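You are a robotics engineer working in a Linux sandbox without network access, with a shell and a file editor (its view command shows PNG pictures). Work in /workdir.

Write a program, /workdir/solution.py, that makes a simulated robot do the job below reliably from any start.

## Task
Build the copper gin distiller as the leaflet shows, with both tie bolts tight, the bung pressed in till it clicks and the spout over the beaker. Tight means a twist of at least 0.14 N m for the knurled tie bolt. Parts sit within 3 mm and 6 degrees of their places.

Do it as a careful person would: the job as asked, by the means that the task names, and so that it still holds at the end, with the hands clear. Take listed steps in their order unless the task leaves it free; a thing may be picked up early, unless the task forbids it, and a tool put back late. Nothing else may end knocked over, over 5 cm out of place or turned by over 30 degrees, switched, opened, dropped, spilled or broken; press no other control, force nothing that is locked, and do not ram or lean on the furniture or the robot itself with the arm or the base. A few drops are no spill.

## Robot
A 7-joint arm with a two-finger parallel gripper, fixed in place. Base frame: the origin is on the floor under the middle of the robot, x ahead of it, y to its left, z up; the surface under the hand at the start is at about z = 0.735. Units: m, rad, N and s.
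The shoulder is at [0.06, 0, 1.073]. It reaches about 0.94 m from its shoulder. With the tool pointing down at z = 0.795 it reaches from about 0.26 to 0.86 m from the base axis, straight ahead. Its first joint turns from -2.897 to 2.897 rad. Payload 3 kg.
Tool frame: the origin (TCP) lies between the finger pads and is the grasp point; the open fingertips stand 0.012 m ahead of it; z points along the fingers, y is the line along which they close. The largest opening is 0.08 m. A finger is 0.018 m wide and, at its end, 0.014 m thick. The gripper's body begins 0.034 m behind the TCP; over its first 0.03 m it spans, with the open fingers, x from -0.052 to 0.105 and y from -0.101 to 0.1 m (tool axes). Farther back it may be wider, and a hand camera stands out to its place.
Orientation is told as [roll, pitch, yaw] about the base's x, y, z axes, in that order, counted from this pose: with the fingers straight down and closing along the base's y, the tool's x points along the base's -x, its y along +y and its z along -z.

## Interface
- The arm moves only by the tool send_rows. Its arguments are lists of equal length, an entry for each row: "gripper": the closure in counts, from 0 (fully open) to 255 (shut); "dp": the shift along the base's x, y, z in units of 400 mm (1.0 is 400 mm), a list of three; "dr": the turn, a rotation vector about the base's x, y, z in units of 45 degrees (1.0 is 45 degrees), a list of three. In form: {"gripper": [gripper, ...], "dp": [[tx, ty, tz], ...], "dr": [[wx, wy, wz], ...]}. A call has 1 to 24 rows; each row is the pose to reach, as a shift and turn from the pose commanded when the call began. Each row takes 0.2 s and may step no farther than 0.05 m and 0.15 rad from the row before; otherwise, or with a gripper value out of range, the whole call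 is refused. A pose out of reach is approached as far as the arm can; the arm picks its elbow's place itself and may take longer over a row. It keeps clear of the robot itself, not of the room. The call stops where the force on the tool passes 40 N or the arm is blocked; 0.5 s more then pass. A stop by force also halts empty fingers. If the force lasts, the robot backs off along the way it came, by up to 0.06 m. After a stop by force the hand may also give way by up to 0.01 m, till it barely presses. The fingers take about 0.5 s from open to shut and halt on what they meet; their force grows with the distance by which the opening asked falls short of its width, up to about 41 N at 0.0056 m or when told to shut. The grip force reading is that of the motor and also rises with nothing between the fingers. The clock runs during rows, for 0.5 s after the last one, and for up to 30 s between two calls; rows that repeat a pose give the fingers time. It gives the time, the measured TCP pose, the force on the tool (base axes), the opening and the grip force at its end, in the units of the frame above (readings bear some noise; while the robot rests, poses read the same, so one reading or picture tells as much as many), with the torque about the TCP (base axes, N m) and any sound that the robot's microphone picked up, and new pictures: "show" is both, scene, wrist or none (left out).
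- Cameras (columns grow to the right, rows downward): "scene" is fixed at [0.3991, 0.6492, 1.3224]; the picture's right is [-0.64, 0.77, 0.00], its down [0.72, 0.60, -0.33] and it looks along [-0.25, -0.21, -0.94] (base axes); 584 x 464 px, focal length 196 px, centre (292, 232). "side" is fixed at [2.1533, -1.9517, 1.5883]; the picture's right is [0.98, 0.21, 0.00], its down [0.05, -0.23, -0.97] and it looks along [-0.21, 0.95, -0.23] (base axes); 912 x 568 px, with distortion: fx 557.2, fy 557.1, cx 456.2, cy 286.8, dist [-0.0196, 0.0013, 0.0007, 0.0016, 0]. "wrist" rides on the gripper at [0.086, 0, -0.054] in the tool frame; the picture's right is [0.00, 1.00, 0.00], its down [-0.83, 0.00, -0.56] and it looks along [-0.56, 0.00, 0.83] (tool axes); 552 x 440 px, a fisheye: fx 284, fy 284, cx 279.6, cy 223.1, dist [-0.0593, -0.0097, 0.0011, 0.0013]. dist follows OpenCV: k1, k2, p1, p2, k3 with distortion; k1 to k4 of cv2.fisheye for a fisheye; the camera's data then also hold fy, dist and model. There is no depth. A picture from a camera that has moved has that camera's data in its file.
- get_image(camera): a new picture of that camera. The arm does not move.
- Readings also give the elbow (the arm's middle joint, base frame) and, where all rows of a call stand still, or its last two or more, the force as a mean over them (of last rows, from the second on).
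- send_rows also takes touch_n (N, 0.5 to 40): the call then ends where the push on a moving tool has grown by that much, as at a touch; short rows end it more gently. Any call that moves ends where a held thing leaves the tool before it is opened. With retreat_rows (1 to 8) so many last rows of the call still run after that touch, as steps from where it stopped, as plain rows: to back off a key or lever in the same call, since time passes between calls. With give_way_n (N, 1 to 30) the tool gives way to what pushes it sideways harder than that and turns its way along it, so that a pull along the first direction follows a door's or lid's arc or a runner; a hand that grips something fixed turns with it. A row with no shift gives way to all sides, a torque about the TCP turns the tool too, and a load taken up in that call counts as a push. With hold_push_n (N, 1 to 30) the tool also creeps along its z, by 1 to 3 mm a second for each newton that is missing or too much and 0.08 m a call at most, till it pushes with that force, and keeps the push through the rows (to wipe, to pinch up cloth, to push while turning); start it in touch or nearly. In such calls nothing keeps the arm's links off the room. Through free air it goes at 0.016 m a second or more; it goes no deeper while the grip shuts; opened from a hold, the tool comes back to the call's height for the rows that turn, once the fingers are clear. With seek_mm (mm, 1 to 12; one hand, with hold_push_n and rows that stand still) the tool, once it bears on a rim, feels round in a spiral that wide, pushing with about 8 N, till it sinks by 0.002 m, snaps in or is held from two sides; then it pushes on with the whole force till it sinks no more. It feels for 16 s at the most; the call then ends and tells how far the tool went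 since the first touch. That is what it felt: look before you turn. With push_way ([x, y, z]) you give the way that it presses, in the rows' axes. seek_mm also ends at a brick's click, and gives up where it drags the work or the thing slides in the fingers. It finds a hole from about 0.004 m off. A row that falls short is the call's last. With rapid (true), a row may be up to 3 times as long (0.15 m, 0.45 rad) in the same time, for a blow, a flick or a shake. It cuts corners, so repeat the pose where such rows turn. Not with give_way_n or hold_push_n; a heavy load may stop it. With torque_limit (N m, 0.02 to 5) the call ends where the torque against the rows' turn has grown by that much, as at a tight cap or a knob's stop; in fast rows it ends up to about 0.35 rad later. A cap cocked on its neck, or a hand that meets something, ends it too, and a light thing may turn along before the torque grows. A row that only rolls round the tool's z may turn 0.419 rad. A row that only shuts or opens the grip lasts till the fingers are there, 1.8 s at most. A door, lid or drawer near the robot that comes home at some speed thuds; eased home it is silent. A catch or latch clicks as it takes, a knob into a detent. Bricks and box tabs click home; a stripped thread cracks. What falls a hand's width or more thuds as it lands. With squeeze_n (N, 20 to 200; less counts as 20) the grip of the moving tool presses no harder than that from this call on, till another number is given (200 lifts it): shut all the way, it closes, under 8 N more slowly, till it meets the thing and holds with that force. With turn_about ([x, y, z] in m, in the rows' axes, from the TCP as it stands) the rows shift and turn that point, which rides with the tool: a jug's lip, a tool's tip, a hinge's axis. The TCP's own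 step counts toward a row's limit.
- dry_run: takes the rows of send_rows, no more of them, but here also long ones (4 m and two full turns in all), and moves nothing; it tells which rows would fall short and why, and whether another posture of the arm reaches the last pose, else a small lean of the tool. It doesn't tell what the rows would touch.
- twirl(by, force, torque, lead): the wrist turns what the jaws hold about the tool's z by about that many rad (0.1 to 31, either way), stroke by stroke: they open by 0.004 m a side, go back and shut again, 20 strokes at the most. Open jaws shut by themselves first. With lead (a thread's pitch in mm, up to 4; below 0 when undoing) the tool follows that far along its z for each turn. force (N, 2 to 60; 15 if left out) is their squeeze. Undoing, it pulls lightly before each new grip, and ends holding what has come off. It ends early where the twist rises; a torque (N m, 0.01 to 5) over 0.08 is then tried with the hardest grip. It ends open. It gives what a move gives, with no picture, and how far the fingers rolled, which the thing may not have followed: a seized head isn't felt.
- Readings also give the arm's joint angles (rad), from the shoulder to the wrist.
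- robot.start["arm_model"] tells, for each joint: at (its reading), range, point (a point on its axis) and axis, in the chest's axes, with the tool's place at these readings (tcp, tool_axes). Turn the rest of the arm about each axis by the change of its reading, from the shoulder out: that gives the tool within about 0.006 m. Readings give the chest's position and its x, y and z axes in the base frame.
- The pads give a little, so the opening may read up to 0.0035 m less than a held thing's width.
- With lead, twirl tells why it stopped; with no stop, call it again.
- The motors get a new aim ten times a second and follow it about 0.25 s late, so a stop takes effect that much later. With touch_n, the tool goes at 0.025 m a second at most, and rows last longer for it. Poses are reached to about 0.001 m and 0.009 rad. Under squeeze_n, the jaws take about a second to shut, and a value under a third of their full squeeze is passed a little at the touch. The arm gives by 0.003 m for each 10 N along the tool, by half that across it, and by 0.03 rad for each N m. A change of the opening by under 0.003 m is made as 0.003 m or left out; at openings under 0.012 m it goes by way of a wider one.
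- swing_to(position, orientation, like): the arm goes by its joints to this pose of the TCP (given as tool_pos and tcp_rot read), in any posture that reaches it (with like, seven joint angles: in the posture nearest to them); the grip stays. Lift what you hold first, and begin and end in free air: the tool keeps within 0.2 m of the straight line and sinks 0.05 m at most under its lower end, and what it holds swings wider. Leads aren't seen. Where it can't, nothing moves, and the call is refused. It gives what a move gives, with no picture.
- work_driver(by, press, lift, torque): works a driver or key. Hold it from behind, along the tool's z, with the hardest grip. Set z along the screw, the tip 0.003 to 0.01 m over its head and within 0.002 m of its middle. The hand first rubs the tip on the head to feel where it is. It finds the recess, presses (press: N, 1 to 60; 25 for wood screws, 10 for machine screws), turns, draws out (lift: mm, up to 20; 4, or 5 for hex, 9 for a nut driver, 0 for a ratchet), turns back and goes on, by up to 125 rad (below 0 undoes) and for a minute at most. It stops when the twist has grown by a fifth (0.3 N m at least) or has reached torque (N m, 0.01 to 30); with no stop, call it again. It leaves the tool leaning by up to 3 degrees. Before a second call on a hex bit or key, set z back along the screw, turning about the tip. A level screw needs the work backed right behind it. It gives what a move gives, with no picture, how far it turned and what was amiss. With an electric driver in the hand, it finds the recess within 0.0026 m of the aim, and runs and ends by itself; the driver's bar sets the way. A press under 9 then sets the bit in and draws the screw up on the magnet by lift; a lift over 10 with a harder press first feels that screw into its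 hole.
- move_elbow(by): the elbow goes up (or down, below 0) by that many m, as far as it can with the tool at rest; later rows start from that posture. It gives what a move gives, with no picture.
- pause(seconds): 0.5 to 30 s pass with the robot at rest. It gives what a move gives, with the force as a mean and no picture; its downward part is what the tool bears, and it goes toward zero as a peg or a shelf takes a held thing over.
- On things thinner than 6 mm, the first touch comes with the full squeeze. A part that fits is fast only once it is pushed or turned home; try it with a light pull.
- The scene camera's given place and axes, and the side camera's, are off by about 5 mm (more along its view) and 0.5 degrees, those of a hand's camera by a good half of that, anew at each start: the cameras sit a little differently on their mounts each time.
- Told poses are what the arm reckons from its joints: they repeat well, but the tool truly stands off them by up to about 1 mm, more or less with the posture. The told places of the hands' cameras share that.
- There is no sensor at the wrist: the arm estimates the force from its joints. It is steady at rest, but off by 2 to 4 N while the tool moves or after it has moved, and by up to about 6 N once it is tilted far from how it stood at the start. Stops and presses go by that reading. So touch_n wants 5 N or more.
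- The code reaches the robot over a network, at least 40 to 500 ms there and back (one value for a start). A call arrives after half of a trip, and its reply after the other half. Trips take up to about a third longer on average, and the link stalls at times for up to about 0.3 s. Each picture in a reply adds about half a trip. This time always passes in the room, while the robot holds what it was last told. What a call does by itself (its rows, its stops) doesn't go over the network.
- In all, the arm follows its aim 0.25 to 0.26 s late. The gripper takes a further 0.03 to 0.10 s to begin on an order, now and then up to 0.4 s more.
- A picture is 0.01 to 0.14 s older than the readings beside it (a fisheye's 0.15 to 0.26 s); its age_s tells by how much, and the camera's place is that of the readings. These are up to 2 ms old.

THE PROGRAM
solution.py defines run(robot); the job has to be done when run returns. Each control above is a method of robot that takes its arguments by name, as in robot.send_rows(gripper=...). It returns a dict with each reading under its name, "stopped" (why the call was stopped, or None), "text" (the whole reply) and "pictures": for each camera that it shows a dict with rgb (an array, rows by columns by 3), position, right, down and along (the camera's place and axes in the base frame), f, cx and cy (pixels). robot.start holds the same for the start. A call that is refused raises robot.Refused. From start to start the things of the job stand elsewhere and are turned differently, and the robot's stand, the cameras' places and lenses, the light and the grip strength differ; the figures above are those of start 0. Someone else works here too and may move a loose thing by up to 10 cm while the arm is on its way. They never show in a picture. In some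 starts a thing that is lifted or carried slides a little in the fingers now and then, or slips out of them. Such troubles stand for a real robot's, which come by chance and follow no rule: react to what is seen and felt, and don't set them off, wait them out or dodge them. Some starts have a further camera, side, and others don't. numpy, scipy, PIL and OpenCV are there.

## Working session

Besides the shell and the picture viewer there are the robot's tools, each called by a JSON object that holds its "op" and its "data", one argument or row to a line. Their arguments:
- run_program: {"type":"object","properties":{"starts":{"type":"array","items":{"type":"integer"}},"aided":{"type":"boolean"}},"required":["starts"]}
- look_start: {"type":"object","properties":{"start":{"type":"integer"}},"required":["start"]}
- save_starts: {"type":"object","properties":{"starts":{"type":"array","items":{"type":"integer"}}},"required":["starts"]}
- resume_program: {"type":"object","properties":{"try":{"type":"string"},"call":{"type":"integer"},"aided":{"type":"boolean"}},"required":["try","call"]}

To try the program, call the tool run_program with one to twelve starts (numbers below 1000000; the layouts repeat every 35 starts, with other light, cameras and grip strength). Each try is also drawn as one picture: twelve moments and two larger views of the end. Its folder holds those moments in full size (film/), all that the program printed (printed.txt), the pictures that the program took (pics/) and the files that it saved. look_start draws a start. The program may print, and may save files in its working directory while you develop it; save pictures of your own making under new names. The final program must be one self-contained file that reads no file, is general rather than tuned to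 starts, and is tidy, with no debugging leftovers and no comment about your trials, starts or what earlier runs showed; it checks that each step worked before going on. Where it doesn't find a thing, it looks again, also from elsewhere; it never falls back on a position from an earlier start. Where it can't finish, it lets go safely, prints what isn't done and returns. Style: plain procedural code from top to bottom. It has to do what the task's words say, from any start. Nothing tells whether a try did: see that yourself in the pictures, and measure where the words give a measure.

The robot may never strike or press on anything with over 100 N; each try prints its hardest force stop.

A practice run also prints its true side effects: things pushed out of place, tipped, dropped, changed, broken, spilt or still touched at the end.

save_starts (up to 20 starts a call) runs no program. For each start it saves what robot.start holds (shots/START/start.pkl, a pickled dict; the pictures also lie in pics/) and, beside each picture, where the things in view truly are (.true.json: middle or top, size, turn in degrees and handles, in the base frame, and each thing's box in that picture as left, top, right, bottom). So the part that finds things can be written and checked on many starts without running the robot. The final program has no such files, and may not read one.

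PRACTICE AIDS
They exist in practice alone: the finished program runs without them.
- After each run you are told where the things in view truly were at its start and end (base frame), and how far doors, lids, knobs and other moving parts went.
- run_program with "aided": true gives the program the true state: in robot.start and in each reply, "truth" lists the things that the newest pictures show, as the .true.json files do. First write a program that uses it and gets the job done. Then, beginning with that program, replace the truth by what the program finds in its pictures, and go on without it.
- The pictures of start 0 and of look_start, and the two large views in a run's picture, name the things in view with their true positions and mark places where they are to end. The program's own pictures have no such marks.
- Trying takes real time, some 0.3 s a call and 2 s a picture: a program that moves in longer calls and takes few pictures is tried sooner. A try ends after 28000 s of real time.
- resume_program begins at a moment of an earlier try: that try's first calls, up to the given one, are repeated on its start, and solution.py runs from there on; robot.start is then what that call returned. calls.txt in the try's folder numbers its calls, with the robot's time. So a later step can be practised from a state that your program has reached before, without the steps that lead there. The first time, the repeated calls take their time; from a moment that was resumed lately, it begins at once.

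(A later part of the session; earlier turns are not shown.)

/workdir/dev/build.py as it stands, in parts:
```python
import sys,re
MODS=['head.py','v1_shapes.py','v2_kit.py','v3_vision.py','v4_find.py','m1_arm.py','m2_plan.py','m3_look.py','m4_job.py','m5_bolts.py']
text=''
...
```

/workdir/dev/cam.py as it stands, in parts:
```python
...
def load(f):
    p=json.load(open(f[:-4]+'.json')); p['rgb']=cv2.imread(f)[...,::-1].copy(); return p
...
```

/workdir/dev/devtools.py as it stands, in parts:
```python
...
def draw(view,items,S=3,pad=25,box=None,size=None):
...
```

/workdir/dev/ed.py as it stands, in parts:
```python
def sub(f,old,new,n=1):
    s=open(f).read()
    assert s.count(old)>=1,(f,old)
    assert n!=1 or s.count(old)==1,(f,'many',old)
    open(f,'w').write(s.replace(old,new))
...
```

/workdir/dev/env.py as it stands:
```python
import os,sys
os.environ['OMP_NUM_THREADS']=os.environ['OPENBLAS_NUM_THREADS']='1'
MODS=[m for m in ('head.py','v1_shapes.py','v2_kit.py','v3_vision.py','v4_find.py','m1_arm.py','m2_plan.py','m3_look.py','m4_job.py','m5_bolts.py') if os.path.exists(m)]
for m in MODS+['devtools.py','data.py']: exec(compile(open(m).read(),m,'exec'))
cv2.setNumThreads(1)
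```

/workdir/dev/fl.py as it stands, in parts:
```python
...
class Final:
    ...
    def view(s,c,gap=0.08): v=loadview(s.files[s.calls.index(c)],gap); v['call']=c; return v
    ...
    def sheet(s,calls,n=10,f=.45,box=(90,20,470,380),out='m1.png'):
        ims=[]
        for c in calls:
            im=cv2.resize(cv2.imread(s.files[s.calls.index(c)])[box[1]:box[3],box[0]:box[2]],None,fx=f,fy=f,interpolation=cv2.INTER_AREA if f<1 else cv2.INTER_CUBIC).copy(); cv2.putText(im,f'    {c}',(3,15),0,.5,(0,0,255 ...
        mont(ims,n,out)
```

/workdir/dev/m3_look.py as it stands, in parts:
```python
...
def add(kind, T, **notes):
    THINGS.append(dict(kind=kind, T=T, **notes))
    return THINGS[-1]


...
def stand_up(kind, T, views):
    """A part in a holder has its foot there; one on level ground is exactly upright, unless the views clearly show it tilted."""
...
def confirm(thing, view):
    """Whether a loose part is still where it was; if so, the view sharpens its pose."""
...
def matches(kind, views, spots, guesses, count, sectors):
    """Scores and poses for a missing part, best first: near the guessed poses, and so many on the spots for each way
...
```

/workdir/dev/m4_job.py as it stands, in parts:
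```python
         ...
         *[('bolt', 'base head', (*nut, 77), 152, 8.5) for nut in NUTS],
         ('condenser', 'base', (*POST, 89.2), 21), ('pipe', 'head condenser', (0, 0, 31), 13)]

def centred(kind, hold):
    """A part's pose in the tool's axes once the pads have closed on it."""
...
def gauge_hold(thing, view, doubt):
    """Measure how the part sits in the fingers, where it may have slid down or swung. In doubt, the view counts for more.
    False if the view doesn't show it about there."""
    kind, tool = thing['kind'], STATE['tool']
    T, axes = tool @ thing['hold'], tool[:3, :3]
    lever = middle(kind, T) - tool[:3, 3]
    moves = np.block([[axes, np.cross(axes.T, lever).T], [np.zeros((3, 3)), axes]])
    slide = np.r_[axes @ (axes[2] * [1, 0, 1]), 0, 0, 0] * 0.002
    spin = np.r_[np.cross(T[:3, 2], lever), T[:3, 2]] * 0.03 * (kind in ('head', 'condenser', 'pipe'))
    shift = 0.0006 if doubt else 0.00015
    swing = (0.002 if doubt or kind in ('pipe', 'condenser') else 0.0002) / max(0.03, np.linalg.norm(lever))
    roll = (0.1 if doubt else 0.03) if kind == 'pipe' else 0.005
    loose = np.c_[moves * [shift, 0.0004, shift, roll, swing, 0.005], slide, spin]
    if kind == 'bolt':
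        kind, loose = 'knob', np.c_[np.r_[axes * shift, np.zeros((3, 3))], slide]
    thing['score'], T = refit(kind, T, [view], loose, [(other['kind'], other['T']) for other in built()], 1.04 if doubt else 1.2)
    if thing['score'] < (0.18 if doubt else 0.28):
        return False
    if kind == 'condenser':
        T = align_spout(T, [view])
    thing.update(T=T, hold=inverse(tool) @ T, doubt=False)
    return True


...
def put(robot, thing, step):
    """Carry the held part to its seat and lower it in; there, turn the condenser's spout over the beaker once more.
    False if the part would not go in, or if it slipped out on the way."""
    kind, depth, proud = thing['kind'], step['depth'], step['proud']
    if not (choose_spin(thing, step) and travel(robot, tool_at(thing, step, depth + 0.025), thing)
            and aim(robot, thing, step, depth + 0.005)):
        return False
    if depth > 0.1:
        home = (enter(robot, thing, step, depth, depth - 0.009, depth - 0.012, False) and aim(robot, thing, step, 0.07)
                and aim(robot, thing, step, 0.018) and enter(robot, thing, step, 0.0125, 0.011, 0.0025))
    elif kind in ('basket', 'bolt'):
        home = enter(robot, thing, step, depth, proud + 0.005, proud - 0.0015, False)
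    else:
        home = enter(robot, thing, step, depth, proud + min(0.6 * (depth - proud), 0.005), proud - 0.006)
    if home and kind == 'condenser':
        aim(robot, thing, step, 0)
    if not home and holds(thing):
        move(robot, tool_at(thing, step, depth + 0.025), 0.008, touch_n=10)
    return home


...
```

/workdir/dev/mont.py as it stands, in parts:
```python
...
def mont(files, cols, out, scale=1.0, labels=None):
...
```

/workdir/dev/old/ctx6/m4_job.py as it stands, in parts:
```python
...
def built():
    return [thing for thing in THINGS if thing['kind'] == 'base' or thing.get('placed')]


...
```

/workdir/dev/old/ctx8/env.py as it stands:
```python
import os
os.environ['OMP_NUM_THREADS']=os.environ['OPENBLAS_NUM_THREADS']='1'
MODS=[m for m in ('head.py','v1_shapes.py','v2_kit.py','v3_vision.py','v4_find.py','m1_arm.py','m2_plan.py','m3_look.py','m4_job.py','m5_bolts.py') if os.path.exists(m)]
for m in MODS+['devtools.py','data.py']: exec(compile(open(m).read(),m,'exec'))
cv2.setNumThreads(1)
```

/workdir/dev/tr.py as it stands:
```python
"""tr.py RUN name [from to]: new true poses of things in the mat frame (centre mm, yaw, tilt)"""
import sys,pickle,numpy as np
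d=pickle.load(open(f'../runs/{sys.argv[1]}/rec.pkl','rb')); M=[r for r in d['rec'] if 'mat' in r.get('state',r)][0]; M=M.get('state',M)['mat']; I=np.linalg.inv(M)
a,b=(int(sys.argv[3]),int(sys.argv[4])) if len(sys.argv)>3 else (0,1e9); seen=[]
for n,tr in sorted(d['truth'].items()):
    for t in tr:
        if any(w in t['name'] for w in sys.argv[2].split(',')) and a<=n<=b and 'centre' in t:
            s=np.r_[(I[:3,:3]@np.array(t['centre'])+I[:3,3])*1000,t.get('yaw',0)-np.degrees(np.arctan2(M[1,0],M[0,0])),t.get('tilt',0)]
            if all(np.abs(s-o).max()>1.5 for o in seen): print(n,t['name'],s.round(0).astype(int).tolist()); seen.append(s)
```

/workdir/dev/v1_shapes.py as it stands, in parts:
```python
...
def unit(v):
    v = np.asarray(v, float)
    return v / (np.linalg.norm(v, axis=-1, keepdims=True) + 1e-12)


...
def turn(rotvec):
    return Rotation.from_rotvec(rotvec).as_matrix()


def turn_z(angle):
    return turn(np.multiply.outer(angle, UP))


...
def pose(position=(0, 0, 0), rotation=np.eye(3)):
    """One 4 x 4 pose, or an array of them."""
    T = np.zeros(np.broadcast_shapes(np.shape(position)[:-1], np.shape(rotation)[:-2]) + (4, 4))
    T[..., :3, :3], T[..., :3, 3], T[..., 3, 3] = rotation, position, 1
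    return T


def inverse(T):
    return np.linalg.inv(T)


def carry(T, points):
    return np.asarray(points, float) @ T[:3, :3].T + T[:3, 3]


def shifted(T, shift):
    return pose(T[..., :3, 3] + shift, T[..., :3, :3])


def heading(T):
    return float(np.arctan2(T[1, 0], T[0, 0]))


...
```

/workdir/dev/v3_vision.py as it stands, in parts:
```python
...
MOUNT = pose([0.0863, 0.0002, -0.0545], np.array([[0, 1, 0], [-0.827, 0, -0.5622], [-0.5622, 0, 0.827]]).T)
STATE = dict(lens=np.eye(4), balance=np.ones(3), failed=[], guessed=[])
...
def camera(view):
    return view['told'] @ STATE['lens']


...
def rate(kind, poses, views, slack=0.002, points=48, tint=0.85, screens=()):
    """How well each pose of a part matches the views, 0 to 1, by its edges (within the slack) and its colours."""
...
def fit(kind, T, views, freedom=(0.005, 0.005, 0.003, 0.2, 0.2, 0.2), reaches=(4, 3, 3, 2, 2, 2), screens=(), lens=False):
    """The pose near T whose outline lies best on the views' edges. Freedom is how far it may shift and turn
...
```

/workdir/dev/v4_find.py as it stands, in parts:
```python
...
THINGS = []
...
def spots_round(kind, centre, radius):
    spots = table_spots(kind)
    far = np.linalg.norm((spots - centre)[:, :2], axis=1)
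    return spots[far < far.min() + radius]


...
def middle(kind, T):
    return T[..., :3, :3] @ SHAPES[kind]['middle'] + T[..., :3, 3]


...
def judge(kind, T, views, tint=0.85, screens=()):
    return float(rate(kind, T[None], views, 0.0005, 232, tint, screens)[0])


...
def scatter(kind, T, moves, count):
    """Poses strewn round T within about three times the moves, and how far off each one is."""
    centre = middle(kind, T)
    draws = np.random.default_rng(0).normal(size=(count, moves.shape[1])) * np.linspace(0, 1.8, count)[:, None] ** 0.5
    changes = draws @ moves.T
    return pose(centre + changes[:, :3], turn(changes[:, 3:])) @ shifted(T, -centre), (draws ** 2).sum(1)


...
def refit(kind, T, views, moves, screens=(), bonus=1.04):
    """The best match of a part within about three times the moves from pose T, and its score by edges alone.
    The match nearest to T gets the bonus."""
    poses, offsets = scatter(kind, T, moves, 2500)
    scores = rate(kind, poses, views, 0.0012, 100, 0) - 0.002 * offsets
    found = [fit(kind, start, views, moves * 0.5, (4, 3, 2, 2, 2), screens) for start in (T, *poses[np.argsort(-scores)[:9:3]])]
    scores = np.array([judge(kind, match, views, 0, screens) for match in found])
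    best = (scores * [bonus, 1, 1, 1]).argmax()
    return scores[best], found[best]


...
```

View /workdir/dev/m1.png

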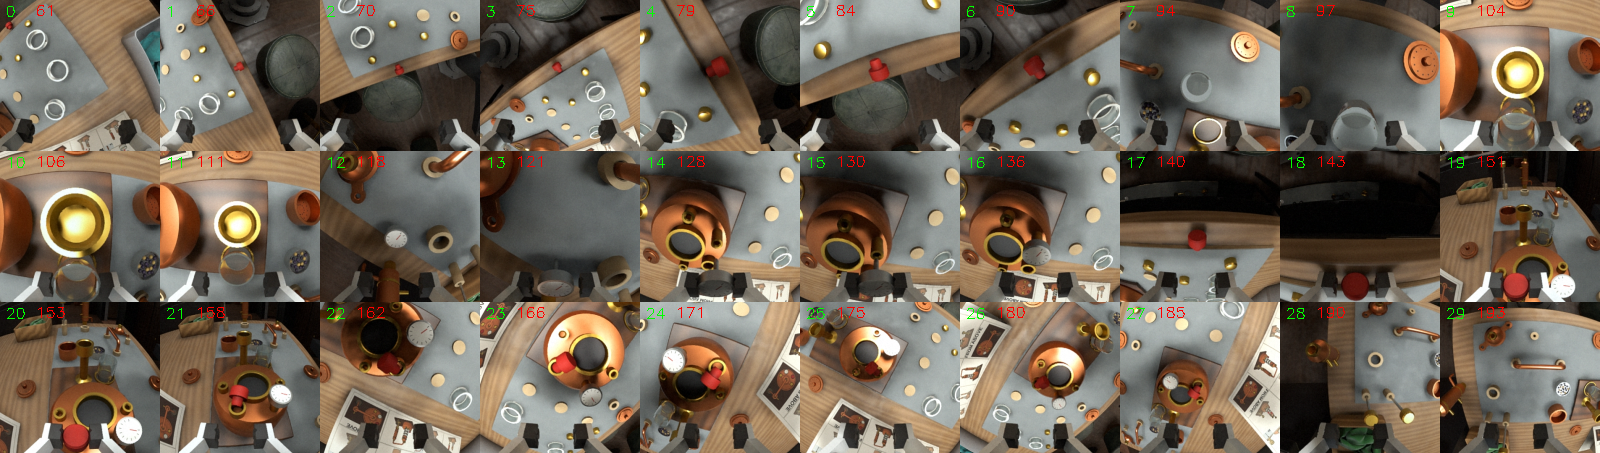

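```bash
cd /workdir/dev; cat v3_vision.py | sed -n 1,60p; grep -n "^def fit" -A48 v3_vision.py
```

```text
# ---------------------------------------------------------------- pictures

MOUNT = pose([0.0863, 0.0002, -0.0545], np.array([[0, 1, 0], [-0.827, 0, -0.5622], [-0.5622, 0, 0.827]]).T)
STATE = dict(lens=np.eye(4), balance=np.ones(3), failed=[], guessed=[])


def to_pixels(view, c):
    """Pixels of points that are given in the camera's own axes."""
    radial = np.hypot(c[..., 0], c[..., 1]) + 1e-9
    angle = np.arctan2(radial, c[..., 2])
    k, a2 = view['dist'], angle * angle
    scale = angle * (1 + a2 * (k[0] + a2 * (k[1] + a2 * (k[2] + a2 * k[3])))) / radial
    return np.stack([view['cx'] + view['f'] * scale * c[..., 0], view['cy'] + view['fy'] * scale * c[..., 1]], -1)


def camera(view):
    return view['told'] @ STATE['lens']


def project(view, points):
    return to_pixels(view, carry(inverse(camera(view)), points))


def paint(mask, pixels, value, margin):
    corners = cv2.convexHull(np.round(pixels).astype(np.int32))
    cv2.fillConvexPoly(mask, corners, value)
    cv2.polylines(mask, [corners], True, value, 2 * margin)


def make_view(picture, gap):
    """A wrist picture with its edges, its materials and a mask: 2 for the room, 1 for the fingers, 0 for the rest."""
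    axes = Rotation.from_matrix(np.array([picture['right'], picture['down'], picture['along']]).T).as_matrix()
    view = {key: picture[key] for key in ('f', 'fy', 'cx', 'cy', 'dist')}
    rgb = cv2.GaussianBlur(np.asarray(picture['rgb'], np.float32), (0, 0), 0.6)
    gx, gy = cv2.Sobel(rgb, -1, 1, 0) / 8, cv2.Sobel(rgb, -1, 0, 1) / 8
    doubled = np.stack([(gx * gx - gy * gy).sum(-1), 2 * (gx * gy).sum(-1)], -1)
    size = np.linalg.norm(doubled, axis=-1) + 1e-6
    contrast = np.sqrt(size) / (rgb.mean(-1) + 25)
    crisp = np.maximum(0, contrast - 0.6 * cv2.GaussianBlur(contrast, (0, 0), 2.5) - 0.004)
    view.update(told=pose(picture['position'], axes), gap=gap, rgb=rgb, blur=None,
                edges=doubled * (crisp / (crisp + 0.015) / size)[..., None])
    mask = np.zeros(rgb.shape[:2], np.uint8)
    cv2.circle(mask[:-5, :-5], (round(view['cx']), round(view['cy'])), round(0.93 * view['f']), 2, -1)
    mask[:5], mask[:, :5] = 0, 0
    from_tool = inverse(MOUNT @ STATE['lens'])
    brink = to_pixels(view, np.array([[-1, y, 0.28] for y in np.linspace(-2, 2, 25)]) @ from_tool[:3, :3].T)
    cv2.fillPoly(mask, [np.vstack([brink, brink[::-1] + [0, 400]]).astype(np.int32)], 0)
    fingers = np.full_like(mask, 2)
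    for side in (-1, 1):
        for y0, y1, z0, z1 in ((0, 0.0155, -0.009, 0.012), (0.008, 0.023, -0.02, -0.008), (0.009, 0.028, -0.04, -0.02)):
            corners = lattice([-0.0105, 0.0105], side * (gap / 2 + np.array([y0, y1])), [z0, z1])
            paint(fingers, to_pixels(view, carry(from_tool, corners)), 1, 2)
    view.update(mask=np.minimum(mask, fingers), known=np.full(mask.shape, 9, np.float32))
    sort_colours(view)
    return view


def sort_colours(view):
    hue, saturation, value = cv2.split(cv2.cvtColor((view['rgb'] * STATE['balance']).astype(np.float32), cv2.COLOR_RGB2HSV))
214:def fit(kind, T, views, freedom=(0.005, 0.005, 0.003, 0.2, 0.2, 0.2), reaches=(4, 3, 3, 2, 2, 2), screens=(), lens=False):
215-    """The pose near T whose outline lies best on the views' edges. Freedom is how far it may shift and turn
216-    (six sizes, or a matrix with such moves as its columns). With lens, the camera's seat on the hand is fitted too."""
217-    moves = np.diag(freedom) if np.ndim(freedom) == 1 else np.asarray(freedom)
218-    seat = np.array([0.004] * 3 + [0.006] * 3) * lens
219-    total = np.zeros(moves.shape[1] + 6)
220-    for reach in reaches:
221-        H, g, centre = np.eye(len(total)), -total, carry(T, SHAPES[kind]['middle'])
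222-        for view in views:
223-            points, miss, rates, weight = edge_misses(kind, T, view, reach, screens)
224-            eye = camera(view)
225-            J = np.hstack([np.hstack([rates, np.cross(points - centre, rates)]) @ moves,
226-                           -seat * np.hstack([rates @ eye[:3, :3], np.cross(points - eye[:3, 3], rates) @ eye[:3, :3]])])
227-            H, g = H + 0.4 * (J.T * weight) @ J, g + 0.4 * (J.T * weight) @ miss
228-        step = np.linalg.solve(H, g)
229-        total, change = total + step, moves @ step[:-6]
230-        T = pose(centre + change[:3], turn(change[3:])) @ shifted(T, -centre)
231-        STATE['lens'] = STATE['lens'] @ pose(seat[:3] * step[-6:-3], turn(seat[3:] * step[-3:]))
232-    return T
233-
```

```bash
cd /workdir/dev; cat > tmp.py <<'E'
exec(open('fl.py').read())
import pickle
F=Final('031_start93'); th,st=pickle.load(open('s93.pkl','rb')); THINGS[:]=th; STATE.update(st)
vs=[F.view(c) for c in (79,84,90)]
def ib(T): E=inverse(STATE['mat'])@T; return np.round(E[:3,3]*1000,1).tolist(), round(np.degrees(np.arccos(min(1,E[2,2]))),1)
v=vs[1]; C=camera(v); d=C[:3,:3]@unit([0,-0.15,1]); p=C[:3,3]+d*(STATE['mat'][2,3]+0.005-C[2,3])/d[2]
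found=matches('bung',vs,spots_round('bung',p,0.03),[],2,4); print([(round(s,2),ib(T)) for s,T in found[:3]])
thing=add('bung',found[0][1],views=vs)
for c in (140,143):
    v=F.view(c,0.034); print(confirm(thing,v),thing['score'],ib(thing['T']))
tool=lambda v: v['told']@inverse(MOUNT) if 'told' in v else camera(v)@inverse(STATE['lens'])@inverse(MOUNT)
raw=inverse(tool(v))@thing['T']; hold=centred('bung',raw); print(raw,hold)
pickle.dump(hold,open('h93.pkl','wb'))
ims=[]
thing['hold']=hold
for c,doubt in ((151,True),(153,False)):
    v=F.view(c,0.0226); STATE['tool']=tool(v); o=thing['hold']; T0=STATE['tool']@o
    print('nominal',judge('bung',T0,[v],0),ib(T0)); ims.append(draw(v,[('bung',T0)],size=380))
    print(gauge_hold(thing,v,doubt),thing['score'],ib(thing['T']),(middle('bung',thing['hold'])-middle('bung',o))*1000,np.degrees(Rotation.from_matrix(thing['hold'][:3,:3]@o[:3,:3].T).as_rotvec()))
    ims.append(draw(v,[('bung',thing['T'])],size=380))
mont(ims,4,'m1.png')
E
time python tmp.py
```

```text
[(np.float64(0.53), ([-251.9, -251.0, 3.2], np.float64(90.1))), (np.float64(0.53), ([-251.8, -250.9, 3.2], np.float64(90.0))), (np.float64(0.53), ([-251.8, -250.9, 3.3], np.float64(90.4)))]
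True 0.701228661570116 ([-252.0, -251.0, 3.2], np.float64(90.4))
True 0.7455470750758634 ([-252.1, -251.2, 3.5], np.float64(90.0))
[[-0.00157835 -0.18242998  0.98321648 -0.02330337]
 [-0.99998597  0.00525899 -0.0006295  -0.00026535]
 [-0.00505589 -0.98320368 -0.18243572  0.00867489]
 [ 0.          0.          0.          1.        ]] [[-0.00095942 -0.18243324  0.98321668 -0.02330337]
 [-0.99998617  0.00525899  0.         -0.        ]
 [-0.00517073 -0.98320308 -0.18243576  0.00867489]
 [ 0.          0.          0.          1.        ]]
nominal 0.6571598696646572 ([-41.4, 25.8, 118.7], np.float64(0.4))
True 0.7761229037454479 ([-41.8, 25.7, 117.8], np.float64(0.5)) [-0.9506973   0.09038379 -0.10420068] [-0.00332748 -0.37845597  0.00131274]
nominal 0.8076719487763954 ([-43.6, 27.4, 101.3], np.float64(6.8))
True 0.7990201339660751 ([-43.7, 27.2, 101.2], np.float64(6.8)) [-0.04878185  0.17476254  0.00219454] [-0.00723347  0.00195201 -0.00408052]
real	0m10.402s
user	0m10.146s
sys	0m0.235s
```

View /workdir/dev/m1.png

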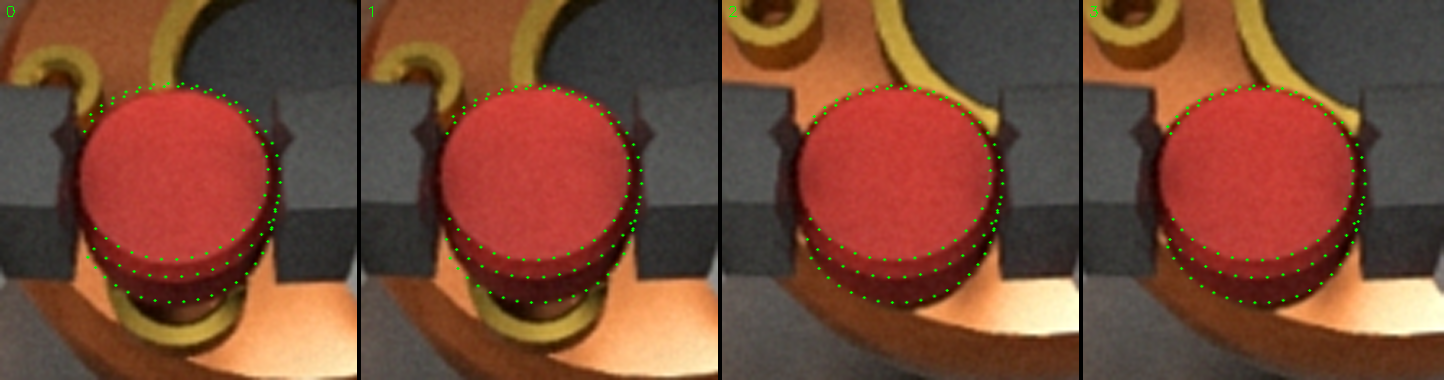

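```bash
cd /workdir/dev; mkdir -p old/ctx12; cat t_hold.py; cat ed.py; cat > t_g87.py <<'E'
exec(open('fl.py').read())
import pickle
F=Final('031_start87'); th,st=pickle.load(open('s87.pkl','rb')); THINGS[:]=th; STATE.update(st)
def ib(T): E=inverse(STATE['mat'])@T; return np.round(E[:3,3]*1000,1).tolist(), np.degrees(E[:2,2]).round(1).tolist()
tool=lambda v: v['told']@inverse(MOUNT)
vs=[F.view(c) for c in (846,850,855)]
v=vs[0]; C=camera(v); d=C[:3,:3]@unit([0,-0.15,1]); p=C[:3,3]+d*(STATE['mat'][2,3]+0.03-C[2,3])/d[2]
found=matches('pipe',vs,spots_round('pipe',p,0.03),[],2,4); print([(round(s,2),ib(T)) for s,T in found[:3]])
thing=add('pipe',stand_up('pipe',found[0][1],vs),views=vs); ims=[draw(v,[('pipe',thing['T'])],size=300) for v in vs]
for c in (859,862):
    v=F.view(c,0.023); print(confirm(thing,v),thing['score'],ib(thing['T'])); ims.append(draw(v,[('pipe',thing['T'])],size=300))
raw=inverse(tool(v))@thing['T']; hold=centred('pipe',raw); print(raw,hold)
pickle.dump(hold,open('h87.pkl','wb'))
thing['hold']=hold
for c,doubt in ((870,False),(874,False)):
    v=F.view(c,0.0107); STATE['tool']=tool(v); o=thing['hold']; T0=STATE['tool']@o
    print('nominal',judge('pipe',T0,[v],0),ib(T0)); ims.append(draw(v,[('pipe',T0)],size=300))
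    print(gauge_hold(thing,v,doubt),thing['score'],ib(thing['T']),(middle('pipe',thing['hold'])-middle('pipe',o))*1000,np.degrees(Rotation.from_matrix(thing['hold'][:3,:3]@o[:3,:3].T).as_rotvec()))
    ims.append(draw(v,[('pipe',thing['T'])],size=300))
mont(ims,5,'m1.png')
E
time python t_g87.py
```

```text
exec(open('env.py').read())
import re,ast,sys
def holdsets(name):
    R=Run(name); lines=open(R.dir+'/log.txt').read().splitlines(); out=[]; new=True
    for l in lines:
        if 'confirm' in l: new=True
        m=re.match(r'\[(\d+) .*hold (\w+) ([\d.]+) d (\[.*?\]) rot (\[.*?\])',l)
        if not m: continue
        c,k=int(m[1]),m[2]; r=[r for r in R.rec if r['call']==c and r['tag']=='still']
        if not r: continue
        r=r[0]; t=[t for t in r['things'] if t['kind']==k and 'hold' in t and not t.get('placed')]
        t=min(t,key=lambda t:np.abs(r['tool']@t['hold']-t['T']).max())
        if new:
            d,rot=np.array(ast.literal_eval(m[4]))/1000,turn(np.radians(ast.literal_eval(m[5])))
            R0=rot.T@t['hold'][:3,:3]; h0=pose(middle(k,t['hold'])-d-R0@SHAPES[k]['middle'],R0); out.append((k,h0,[])); new=False
        out[-1][2].append(r)
    return R,out
if __name__=='__main__':
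  for name in ('018_start0','018_start5','018_start6','018_start7'):
    R,sets=holdsets(name)
    for k,h0,recs in sets:
        row=f'{name[-1]} {k:11s}'
        for r in recs[:2]:
            v=R.load(r); v['gap']-=float(sys.argv[1]); tool=r['tool']; T=tool@h0; kk='knob' if k=='bolt' else k
            free=fit(kk,T,[v],(0.003,0.003,0.003,0,0,0),(3,2,2,2))
            d=(inverse(tool)@free)[:3,3]-h0[:3,3]
            s=np.arange(-4,12.1,0.5); sc=rate(kk,shifted(T,-s[:,None]/1000*UP),[v],0.0007,232,0); sc2=rate(kk,shifted(T,-s[:,None]/1000*UP),[v],0.0007,232,0.85)
            far=np.abs(s)>1.6
            row+=f' | d {d[0]*1e3:4.1f} {d[1]*1e3:4.1f} {d[2]*1e3:4.1f} near {sc[~far].max():.2f} at {s[~far][sc[~far].argmax()]:4.1f} far {sc[far].max()/sc[~far].max():.2f} {sc2[far].max()/sc2[~far].max():.2f} at {s[far][sc[far].argmax()]:4.1f}'
        print(row)
def sub(f,old,new,n=1):
    s=open(f).read()
    assert s.count(old)>=1,(f,old)
    assert n!=1 or s.count(old)==1,(f,'many',old)
    open(f,'w').write(s.replace(old,new))
def put(f,name,text):
    """replace top-level function name by text (or append)"""
    import re
    s=open(f).read(); m=re.search(rf'^def {name}\(',s,re.M)
    text=text.strip('\n')+'\n'
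    if not m: s=s.rstrip('\n')+'\n\n\n'+text
    else:
        e=re.search(r'\n\n\n(?=\S)',s[m.start():])
        s=s[:m.start()]+text+(s[m.start()+e.start()+1:] if e else '')
    open(f,'w').write(s)
def drop(f,name):
    import re
    s=open(f).read(); m=re.search(rf'^def {name}\(',s,re.M); e=re.search(r'\n\n\n(?=\S)',s[m.start():])
    open(f,'w').write(s[:m.start()]+s[m.start()+e.end():] if e else s[:m.start()].rstrip('\n')+'\n')
[(np.float64(0.62), ([-301.7, -161.3, -2.4], [1.2, 0.1])), (np.float64(0.62), ([-302.4, -161.3, -2.4], [1.9, 0.2])), (np.float64(0.52), ([-309.7, -175.2, -1.7], [10.2, -0.4]))]
True 0.8365266739141939 ([-303.1, -161.4, -2.4], [2.6, 0.0])
True 0.7478019313293872 ([-300.3, -160.8, -3.4], [-0.8, -0.5])
[[-0.99996953 -0.00509611  0.00572779 -0.00039908]
 [-0.00472422  0.99799192  0.06316501 -0.00302985]
 [-0.00603818  0.06313602 -0.99798558  0.05543232]
 [ 0.          0.          0.          1.        ]] [[-0.99998069 -0.0003814   0.00602619 -0.00041444]
 [ 0.          0.99800305  0.06316571 -0.00325303]
 [-0.00603825  0.06316449 -0.99798378  0.05543223]
 [ 0.          0.          0.          1.        ]]
nominal 0.0 ([-313.9, -144.6, 194.5], [-18.3, 12.7])
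False 0.0 ([-300.3, -160.8, -3.4], [-0.8, -0.5]) [0. 0. 0.] [-0. -0.  0.]
nominal 0.0 ([-280.7, -130.5, 191.8], [-0.3, -6.5])
False 0.0 ([-300.3, -160.8, -3.4], [-0.8, -0.5]) [0. 0. 0.] [-0. -0.  0.]
real	0m6.933s
user	0m6.714s
sys	0m0.211s
```

View /workdir/dev/m1.png

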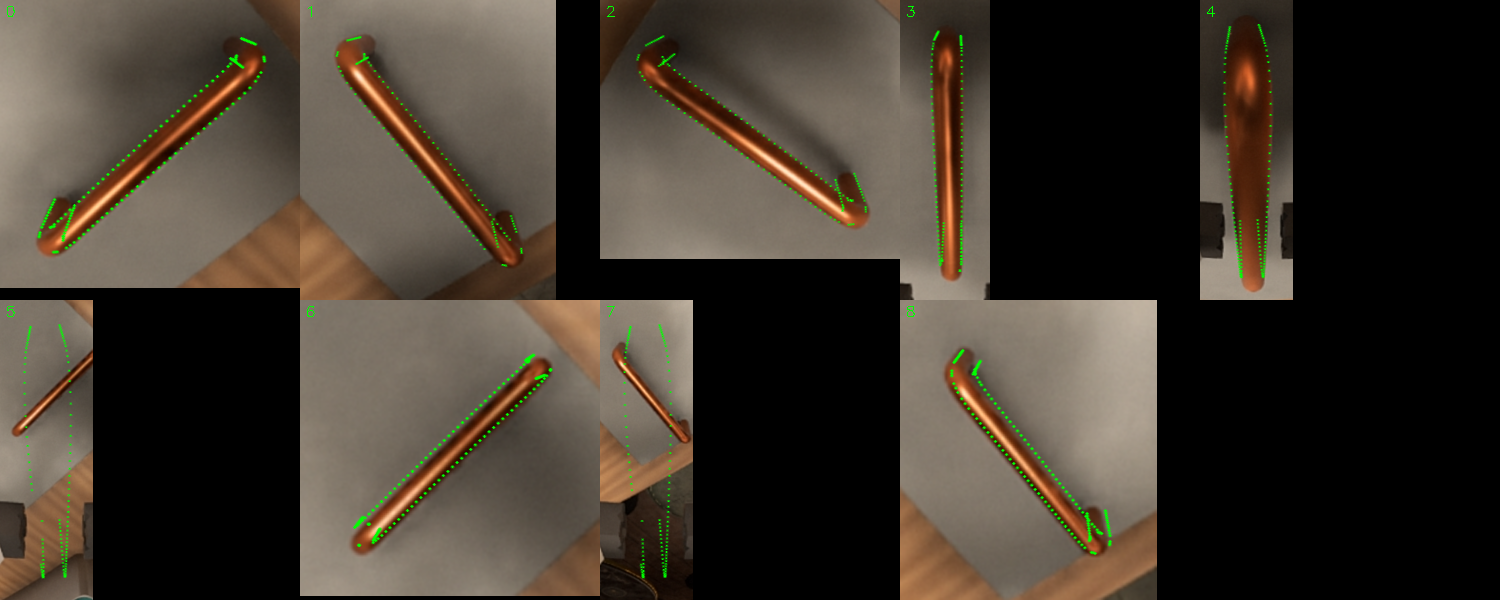

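```bash
cd /workdir/dev; cat > tmp.py <<'E'
exec(open('fl.py').read())
F=Final('031_start87')
F.sheet([c for c in F.calls if 795<c<960][:33],n=11,f=.4)
E
python tmp.py; for s in 24 25 26 27 29; do grep -a "stock" ../runs/027_start$s/log.txt | grep -a -o "pipe [^;]*;" ; python tr.py 027_start$s neck,pipe | sed -n '1p;$p'; done; grep -n "^def bent" -A6 v1_shapes.py; grep -l . ../shots/0/pics/*.true.json | head -1 | xargs python -c "
import json,sys
for t in json.load(open(sys.argv[1])) if isinstance(json.load(open(sys.argv[1])),list) else json.load(open(sys.argv[1]))['things']:
    if 'pipe' in t['name'] or 'neck' in t['name']: print(t)"
```

```text
pipe 0.50 [305.1, -125.0, -0.5] tilt 0.5;
1 swan neck pipe [304, -124, 30, 0, 0]
925 swan neck pipe [61, 0, 279, 0, 0]
pipe 0.41 [305.0, -125.0, -0.5] tilt 0.5;
1 swan neck pipe [305, -124, 29, 0, 0]
975 swan neck pipe [62, 2, 278, 0, 1]
pipe 0.46 [304.9, -125.0, -0.4] tilt 0.5;
1 swan neck pipe [305, -125, 29, 0, 0]
950 swan neck pipe [61, 0, 278, 1, 1]
pipe 0.50 [304.9, -125.0, -0.5] tilt 0.6;
1 swan neck pipe [305, -126, 29, 0, 0]
833 swan neck pipe [63, 0, 278, 0, 0]
pipe 0.43 [305.0, -125.0, -0.4] tilt 0.1;
1 swan neck pipe [306, -125, 29, 0, 0]
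938 swan neck pipe [61, -1, 278, 0, 0]
133:def bent(points, radius, colour):
134-    return [(a, b, radius, colour) for a, b in zip(points, points[1:])]
135-
136-
137-def frame(x0, x1, y0, y1, z):
138-    return bent([(x0, y0, z), (x1, y0, z), (x1, y1, z), (x0, y1, z), (x0, y0, z)], 0, ANY)
139-
{'name': 'swan neck pipe', 'centre': [0.469, 0.165, 0.773], 'size': [0.138, 0.012, 0.058], 'yaw': -45.0, 'tilt': 0, 'foot_top_z': [0.744, 0.802], 'box': [127, 206, 179, 218]}
```

View /workdir/dev/m1.png

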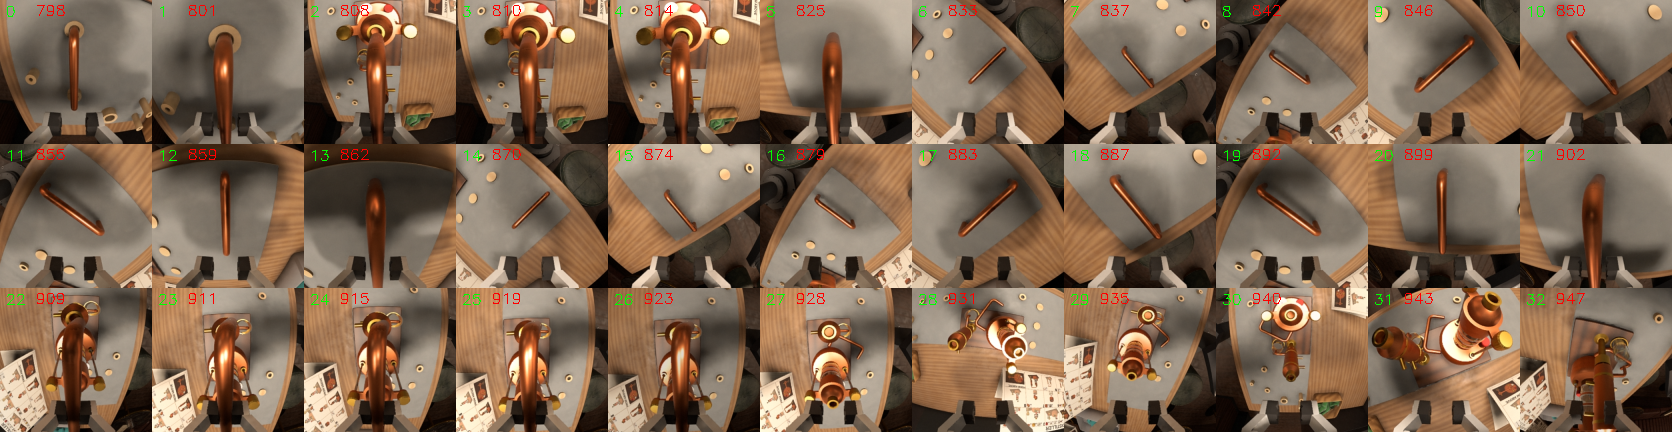

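```bash
cd /workdir/dev
sed -i 's/(846,850,855)/(883,887,892)/; s/(859,862)/(899,902)/; s/((870,False),(874,False))/((909,False),(911,False),(915,True),(919,False))/; s/mont(ims,5/mont(ims,7/' t_g87.py
echo BEFORE; python t_g87.py | grep -v '^ *\[\[\|^ \['; cp m1.png m2.png
cat > tmp2.py <<'E'
from ed import *
sub('m4_job.py',"(0, 0, 31), 13)]","(0, 0, 29.5), 14.5)]")
sub('m4_job.py',"proud - 0.006)","proud - 0.008)")
sub('m4_job.py',"""    thing['score'], T = refit(kind, T, [view], loose, [(other['kind'], other['T']) for other in built()], 1.04 if doubt else 1.2)
""","""    bonus = 1.12 if thing['doubt'] else 1.04 if doubt else 1.2
    thing['score'], T = refit(kind, T, [view], loose, [(other['kind'], other['T']) for other in built()], bonus)
""")
sub('v3_vision.py',"screens=(), lens=False):","screens=(), lens=False, made=0):")
sub('v3_vision.py','''    (six sizes, or a matrix with such moves as its columns). With lens, the camera's seat on the hand is fitted too."""''',
'''    (six sizes, or a matrix with such moves as its columns); made is how much of each move it took to get to T.
    With lens, the camera's seat on the hand is fitted too."""''')
sub('v3_vision.py',"    total = np.zeros(moves.shape[1] + 6)\n","    total = np.r_[np.zeros(moves.shape[1]) + made, np.zeros(6)]\n")
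sub('v4_find.py',"and how far off each one is.","and how much of each move each one has made.")
sub('v4_find.py',"shifted(T, -centre), (draws ** 2).sum(1)","shifted(T, -centre), draws")
sub('v4_find.py',"""    poses, offsets = scatter(kind, T, moves, 2500)
    scores = rate(kind, poses, views, 0.0012, 100, 0) - 0.002 * offsets
    found = [fit(kind, start, views, moves * 0.5, (4, 3, 2, 2, 2), screens) for start in (T, *poses[np.argsort(-scores)[:9:3]])]
""","""    poses, draws = scatter(kind, T, moves, 2500)
    scores = rate(kind, poses, views, 0.0012, 100, 0) - 0.002 * (draws ** 2).sum(1)
    found = [fit(kind, T, views, moves * 0.5, (4, 3, 2, 2, 2), screens)]
    found += [fit(kind, poses[k], views, moves, (4, 3, 2, 2, 2), screens, made=draws[k]) for k in np.argsort(-scores)[:9:3]]
""")
E
python tmp2.py; echo AFTER; python t_g87.py | grep -v '^ *\[\[\|^ \['
```

```text
BEFORE
[(np.float64(0.61), ([-306.1, -161.5, -2.0], [3.9, 0.1])), (np.float64(0.6), ([-303.7, -159.6, -2.1], [1.2, 0.3])), (np.float64(0.52), ([-307.1, -169.9, -2.0], [5.0, -0.3]))]
True 0.8041288077843963 ([-307.7, -161.8, -2.9], [6.0, 0.2])
True 0.7326238107275383 ([-307.9, -160.6, -1.5], [6.7, -2.3])
nominal 0.22027705562776925 ([59.8, 0.9, 289.5], [-2.0, -0.7])
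True 0.49324338318135286 ([50.2, -1.6, 290.7], [8.2, 1.4]) [-4.38692849  1.51880235 -0.86338606] [ -2.15655718 -10.22522478  -0.39699757]
nominal 0.5532825775796291 ([61.3, -2.3, 271.3], [-3.4, 1.5])
True 0.5548811202660808 ([61.7, -2.2, 271.3], [-3.9, 1.4]) [ 0.19433653 -0.01674804  0.05769884] [ 0.12869229  0.48675699 -0.12590345]
nominal 0.48423618716696415 ([57.4, -3.0, 271.4], [0.6, 2.6])
True 0.5077093438227468 ([57.9, -2.7, 271.4], [0.1, 2.3]) [ 0.19699403 -0.09477785 -0.00634957] [0.22309339 0.48534547 0.26920624]
nominal 0.5992703875861473 ([64.2, -3.7, 276.0], [-7.2, 4.0])
True 0.5761008343733653 ([64.9, -3.8, 276.3], [-7.9, 4.1]) [ 0.33337719  0.04356954 -0.08082561] [-0.04308358  0.75173789  0.05437967]
AFTER
[(np.float64(0.61), ([-306.1, -161.5, -2.0], [3.9, 0.1])), (np.float64(0.6), ([-303.7, -159.6, -2.1], [1.2, 0.3])), (np.float64(0.52), ([-307.1, -169.9, -2.0], [5.0, -0.3]))]
True 0.8041288077843963 ([-307.7, -161.8, -2.9], [6.0, 0.2])
True 0.7326238107275383 ([-307.9, -160.6, -1.5], [6.7, -2.3])
nominal 0.22027705562776925 ([59.8, 0.9, 289.5], [-2.0, -0.7])Traceback (most recent call last):
  File "/workdir/dev/t_g87.py", line 18, in <module>
    print(gauge_hold(thing,v,doubt),thing['score'],ib(thing['T']),(middle('pipe',thing['hold'])-middle('pipe',o))*1000,np.degrees(Rotation.from_matrix(thing['hold'][:3,:3]@o[:3,:3].T).as_rotvec()))
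          ~~~~~~~~~~^^^^^^^^^^^^^^^
  File "m4_job.py", line 75, in gauge_hold
    bonus = 1.12 if thing['doubt'] else 1.04 if doubt else 1.2
                    ~~~~~^^^^^^^^^
KeyError: 'doubt'
```

View /workdir/dev/m1.png

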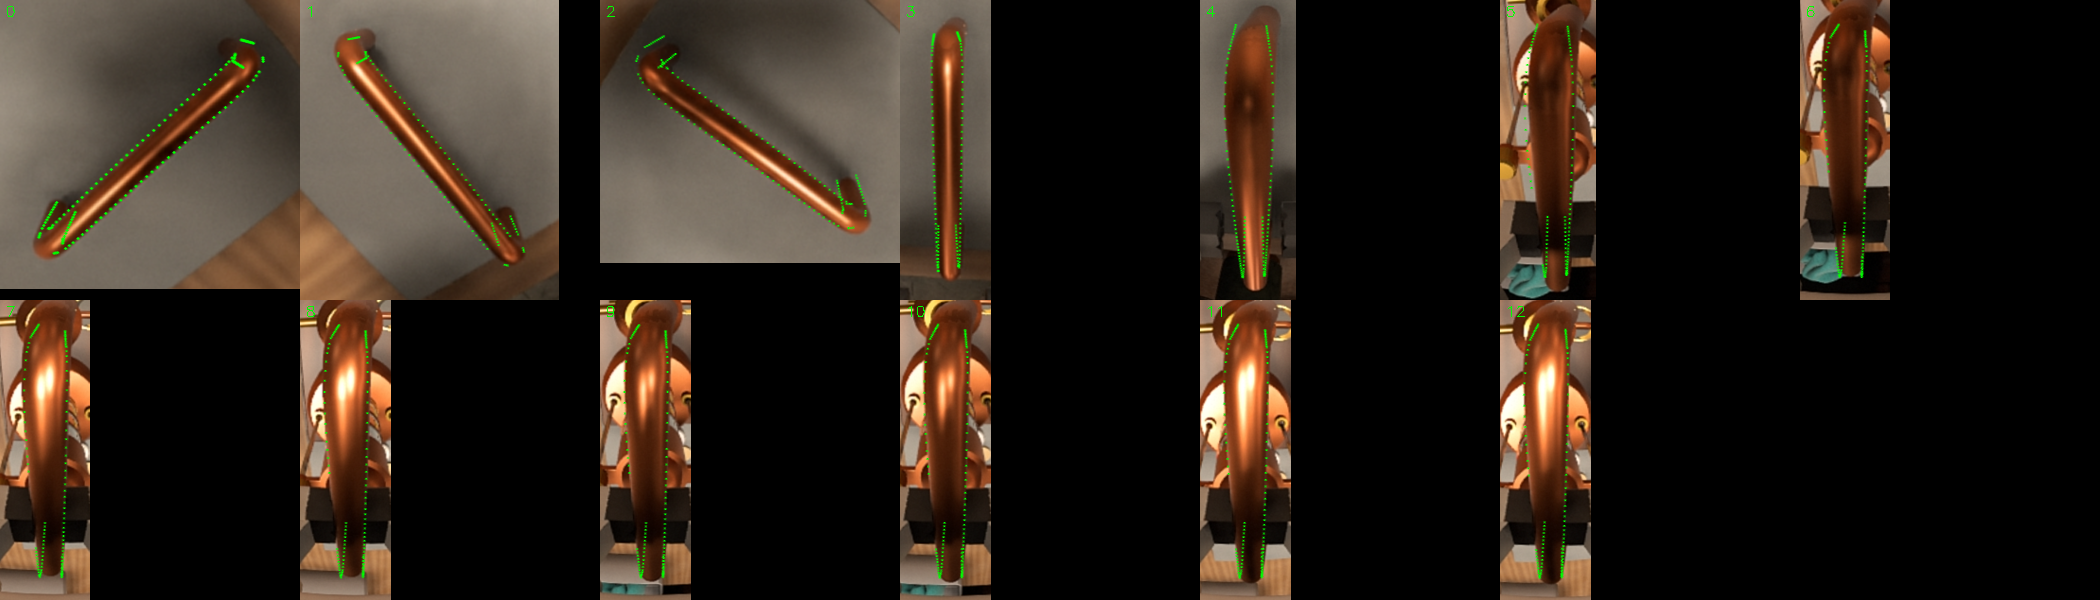

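```bash
cd /workdir/dev; grep -n "^def outline" -A42 v3_vision.py; cat > tmp.py <<'E'
exec(open('fl.py').read())
import pickle
F=Final('031_start87'); th,st=pickle.load(open('s87.pkl','rb')); THINGS[:]=th; STATE.update(st)
def ib(T): E=inverse(STATE['mat'])@T; return np.round(E[:3,3]*1000,1).tolist(), np.degrees(E[:2,2]).round(1).tolist(), round(np.degrees(heading(E)),1)
vs=[F.view(c) for c in (883,887,892)]; v2=[F.view(c,0.023) for c in (899,902)]
v=vs[0]; C=camera(v); d=C[:3,:3]@unit([0,-0.15,1]); p=C[:3,3]+d*(STATE['mat'][2,3]+0.03-C[2,3])/d[2]
T=matches('pipe',vs,spots_round('pipe',p,0.03),[],2,4)[0][1]; print(ib(T))
top=carry(T,[0,0,.0515]); best=[]
for roll in range(-20,21,4):
    R=turn_z(heading(T))@turn([np.radians(roll),0,0]); P=pose(top-R@[0,0,.0515],R); P[2,3]=STATE['mat'][2,3]
    P=fit('pipe',P,vs+v2,(0.004,0.004,0.001,0,0,0.05),(5,4,3,3,2,2)); s=[round(judge('pipe',P,[v],0),2) for v in vs+v2]; print(roll,ib(P),s); best.append((sum(s),P))
P=max(best,key=lambda e:e[0])[1]
mont([draw(v,[('pipe',P)],size=400) for v in vs+v2],5,'m1.png')
E
python tmp.py
```

```text
114:def outline(shape, eye):
115-    """The edges that a shape shows to an eye, as rows of point, direction and weight."""
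116-    parts, line = [shape['rims']], shape['lines']
117-    x, y, r, z, slope = shape['flanks'].T
118-    cosine = (r + slope * (eye[2] - z)) / (np.hypot(eye[0] - x, eye[1] - y) + 1e-9)
119-    across = unit(np.cross(line[:, 3:6], eye - line[:, :3])) * line[:, 6:]
120-    for side in (-1, 1):
121-        a = np.arctan2(eye[1] - y, eye[0] - x) + side * np.arccos(np.clip(cosine, -1, 1))
122-        along = unit(np.stack([slope * np.cos(a), slope * np.sin(a), np.ones_like(a)], -1))
123-        parts.append(np.c_[x + r * np.cos(a), y + r * np.sin(a), z, along, np.ones_like(a)][np.abs(cosine) < 0.95])
124-        parts.append(np.c_[line[:, :3] + side * across, line[:, 3:6], np.where(line[:, 6] > 0, 1, 0.5)])
125-    edge = np.vstack(parts)
126-    edge[:, 6] *= np.linalg.norm(np.cross(edge[:, 3:6], unit(eye - edge[:, :3])), axis=1)
127-    return edge[~hidden(shape, edge[:, :3], eye)]
128-
129-
130-@lru_cache(8000)
131-def sketch(kind, key):
132-    """A few skin and edge points of a part as seen from a rounded direction and distance."""
133-    shape, (*way, far) = SHAPES[kind], np.unravel_index(key, (13, 13, 13, 16))
134-    eye = shape['middle'] + unit(np.array(way) - 6) * 0.05 * 1.5 ** far
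135-    skin = shape['skin'][(unit(eye - shape['skin'][:, :3]) * shape['skin'][:, 3:6]).sum(1) > 0.3]
136-    skin = spread(skin[skin[:, 6] != ANY] if (skin[:, 6] != ANY).any() else shape['skin'], 90)
137-    skin = skin[np.argsort(hidden(shape, skin[:, :3], eye), kind='stable')[:24]]
138-    edge = outline(shape, eye)
139-    return np.vstack([skin, spread(edge, 232) if len(edge) else np.zeros((232, 7))]).astype(np.float32)
140-
141-
142-def edge_field(view, blur):
143-    if view['blur'] != blur:
144-        field = cv2.GaussianBlur(view['edges'], (0, 0), blur) * np.float32(1 + 0.45 * blur)
145-        size = np.maximum(1, cv2.magnitude(*cv2.split(field)))
146-        view.update(blur=blur, field=(field / size[..., None]).reshape(-1, 2).astype(np.float16))
147-    return view['field']
148-
149-
150-def rate(kind, poses, views, slack=0.002, points=48, tint=0.85, screens=()):
151-    """How well each pose of a part matches the views, 0 to 1, by its edges (within the slack) and its colours."""
152-    shape = SHAPES[kind]
153-    sums = np.zeros((5, len(poses)))
154-    for view in views:
155-        local = (inverse(camera(view)) @ poses)[:, :3].astype(np.float32)
156-        centre = local[:, :, :3] @ shape['middle'] + local[:, :, 3]
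([-306.1, -161.5, -2.0], [3.9, 0.1], np.float64(90.4))
-20 ([-284.8, -160.5, 0.3], [-19.6, -0.1], np.float64(90.3)) [0.46, 0.53, 0.71, 0.49, 0.42]
-16 ([-288.4, -161.0, -0.4], [-15.8, -0.0], np.float64(90.2)) [0.5, 0.52, 0.74, 0.49, 0.38]
-12 ([-291.9, -161.0, -1.0], [-11.9, -0.0], np.float64(90.1)) [0.55, 0.52, 0.68, 0.53, 0.36]
-8 ([-295.5, -160.7, -1.5], [-8.0, -0.0], np.float64(90.1)) [0.56, 0.53, 0.65, 0.56, 0.38]
-4 ([-299.0, -160.7, -1.8], [-4.0, -0.0], np.float64(90.2)) [0.6, 0.57, 0.64, 0.61, 0.45]
0 ([-302.6, -160.4, -2.0], [0.0, 0.0], np.float64(90.1)) [0.67, 0.65, 0.63, 0.75, 0.6]
4 ([-306.1, -161.2, -1.8], [4.0, -0.0], np.float64(89.8)) [0.64, 0.62, 0.63, 0.75, 0.6]
8 ([-309.7, -161.4, -1.7], [8.0, 0.0], np.float64(90.3)) [0.66, 0.66, 0.6, 0.67, 0.4]
12 ([-313.2, -160.9, -1.2], [11.9, 0.0], np.float64(90.2)) [0.74, 0.72, 0.56, 0.56, 0.35]
16 ([-316.6, -161.5, -0.6], [15.8, 0.1], np.float64(90.2)) [0.69, 0.74, 0.54, 0.54, 0.36]
20 ([-319.9, -162.6, 0.1], [19.6, 0.1], np.float64(90.2)) [0.68, 0.67, 0.54, 0.56, 0.39]
```

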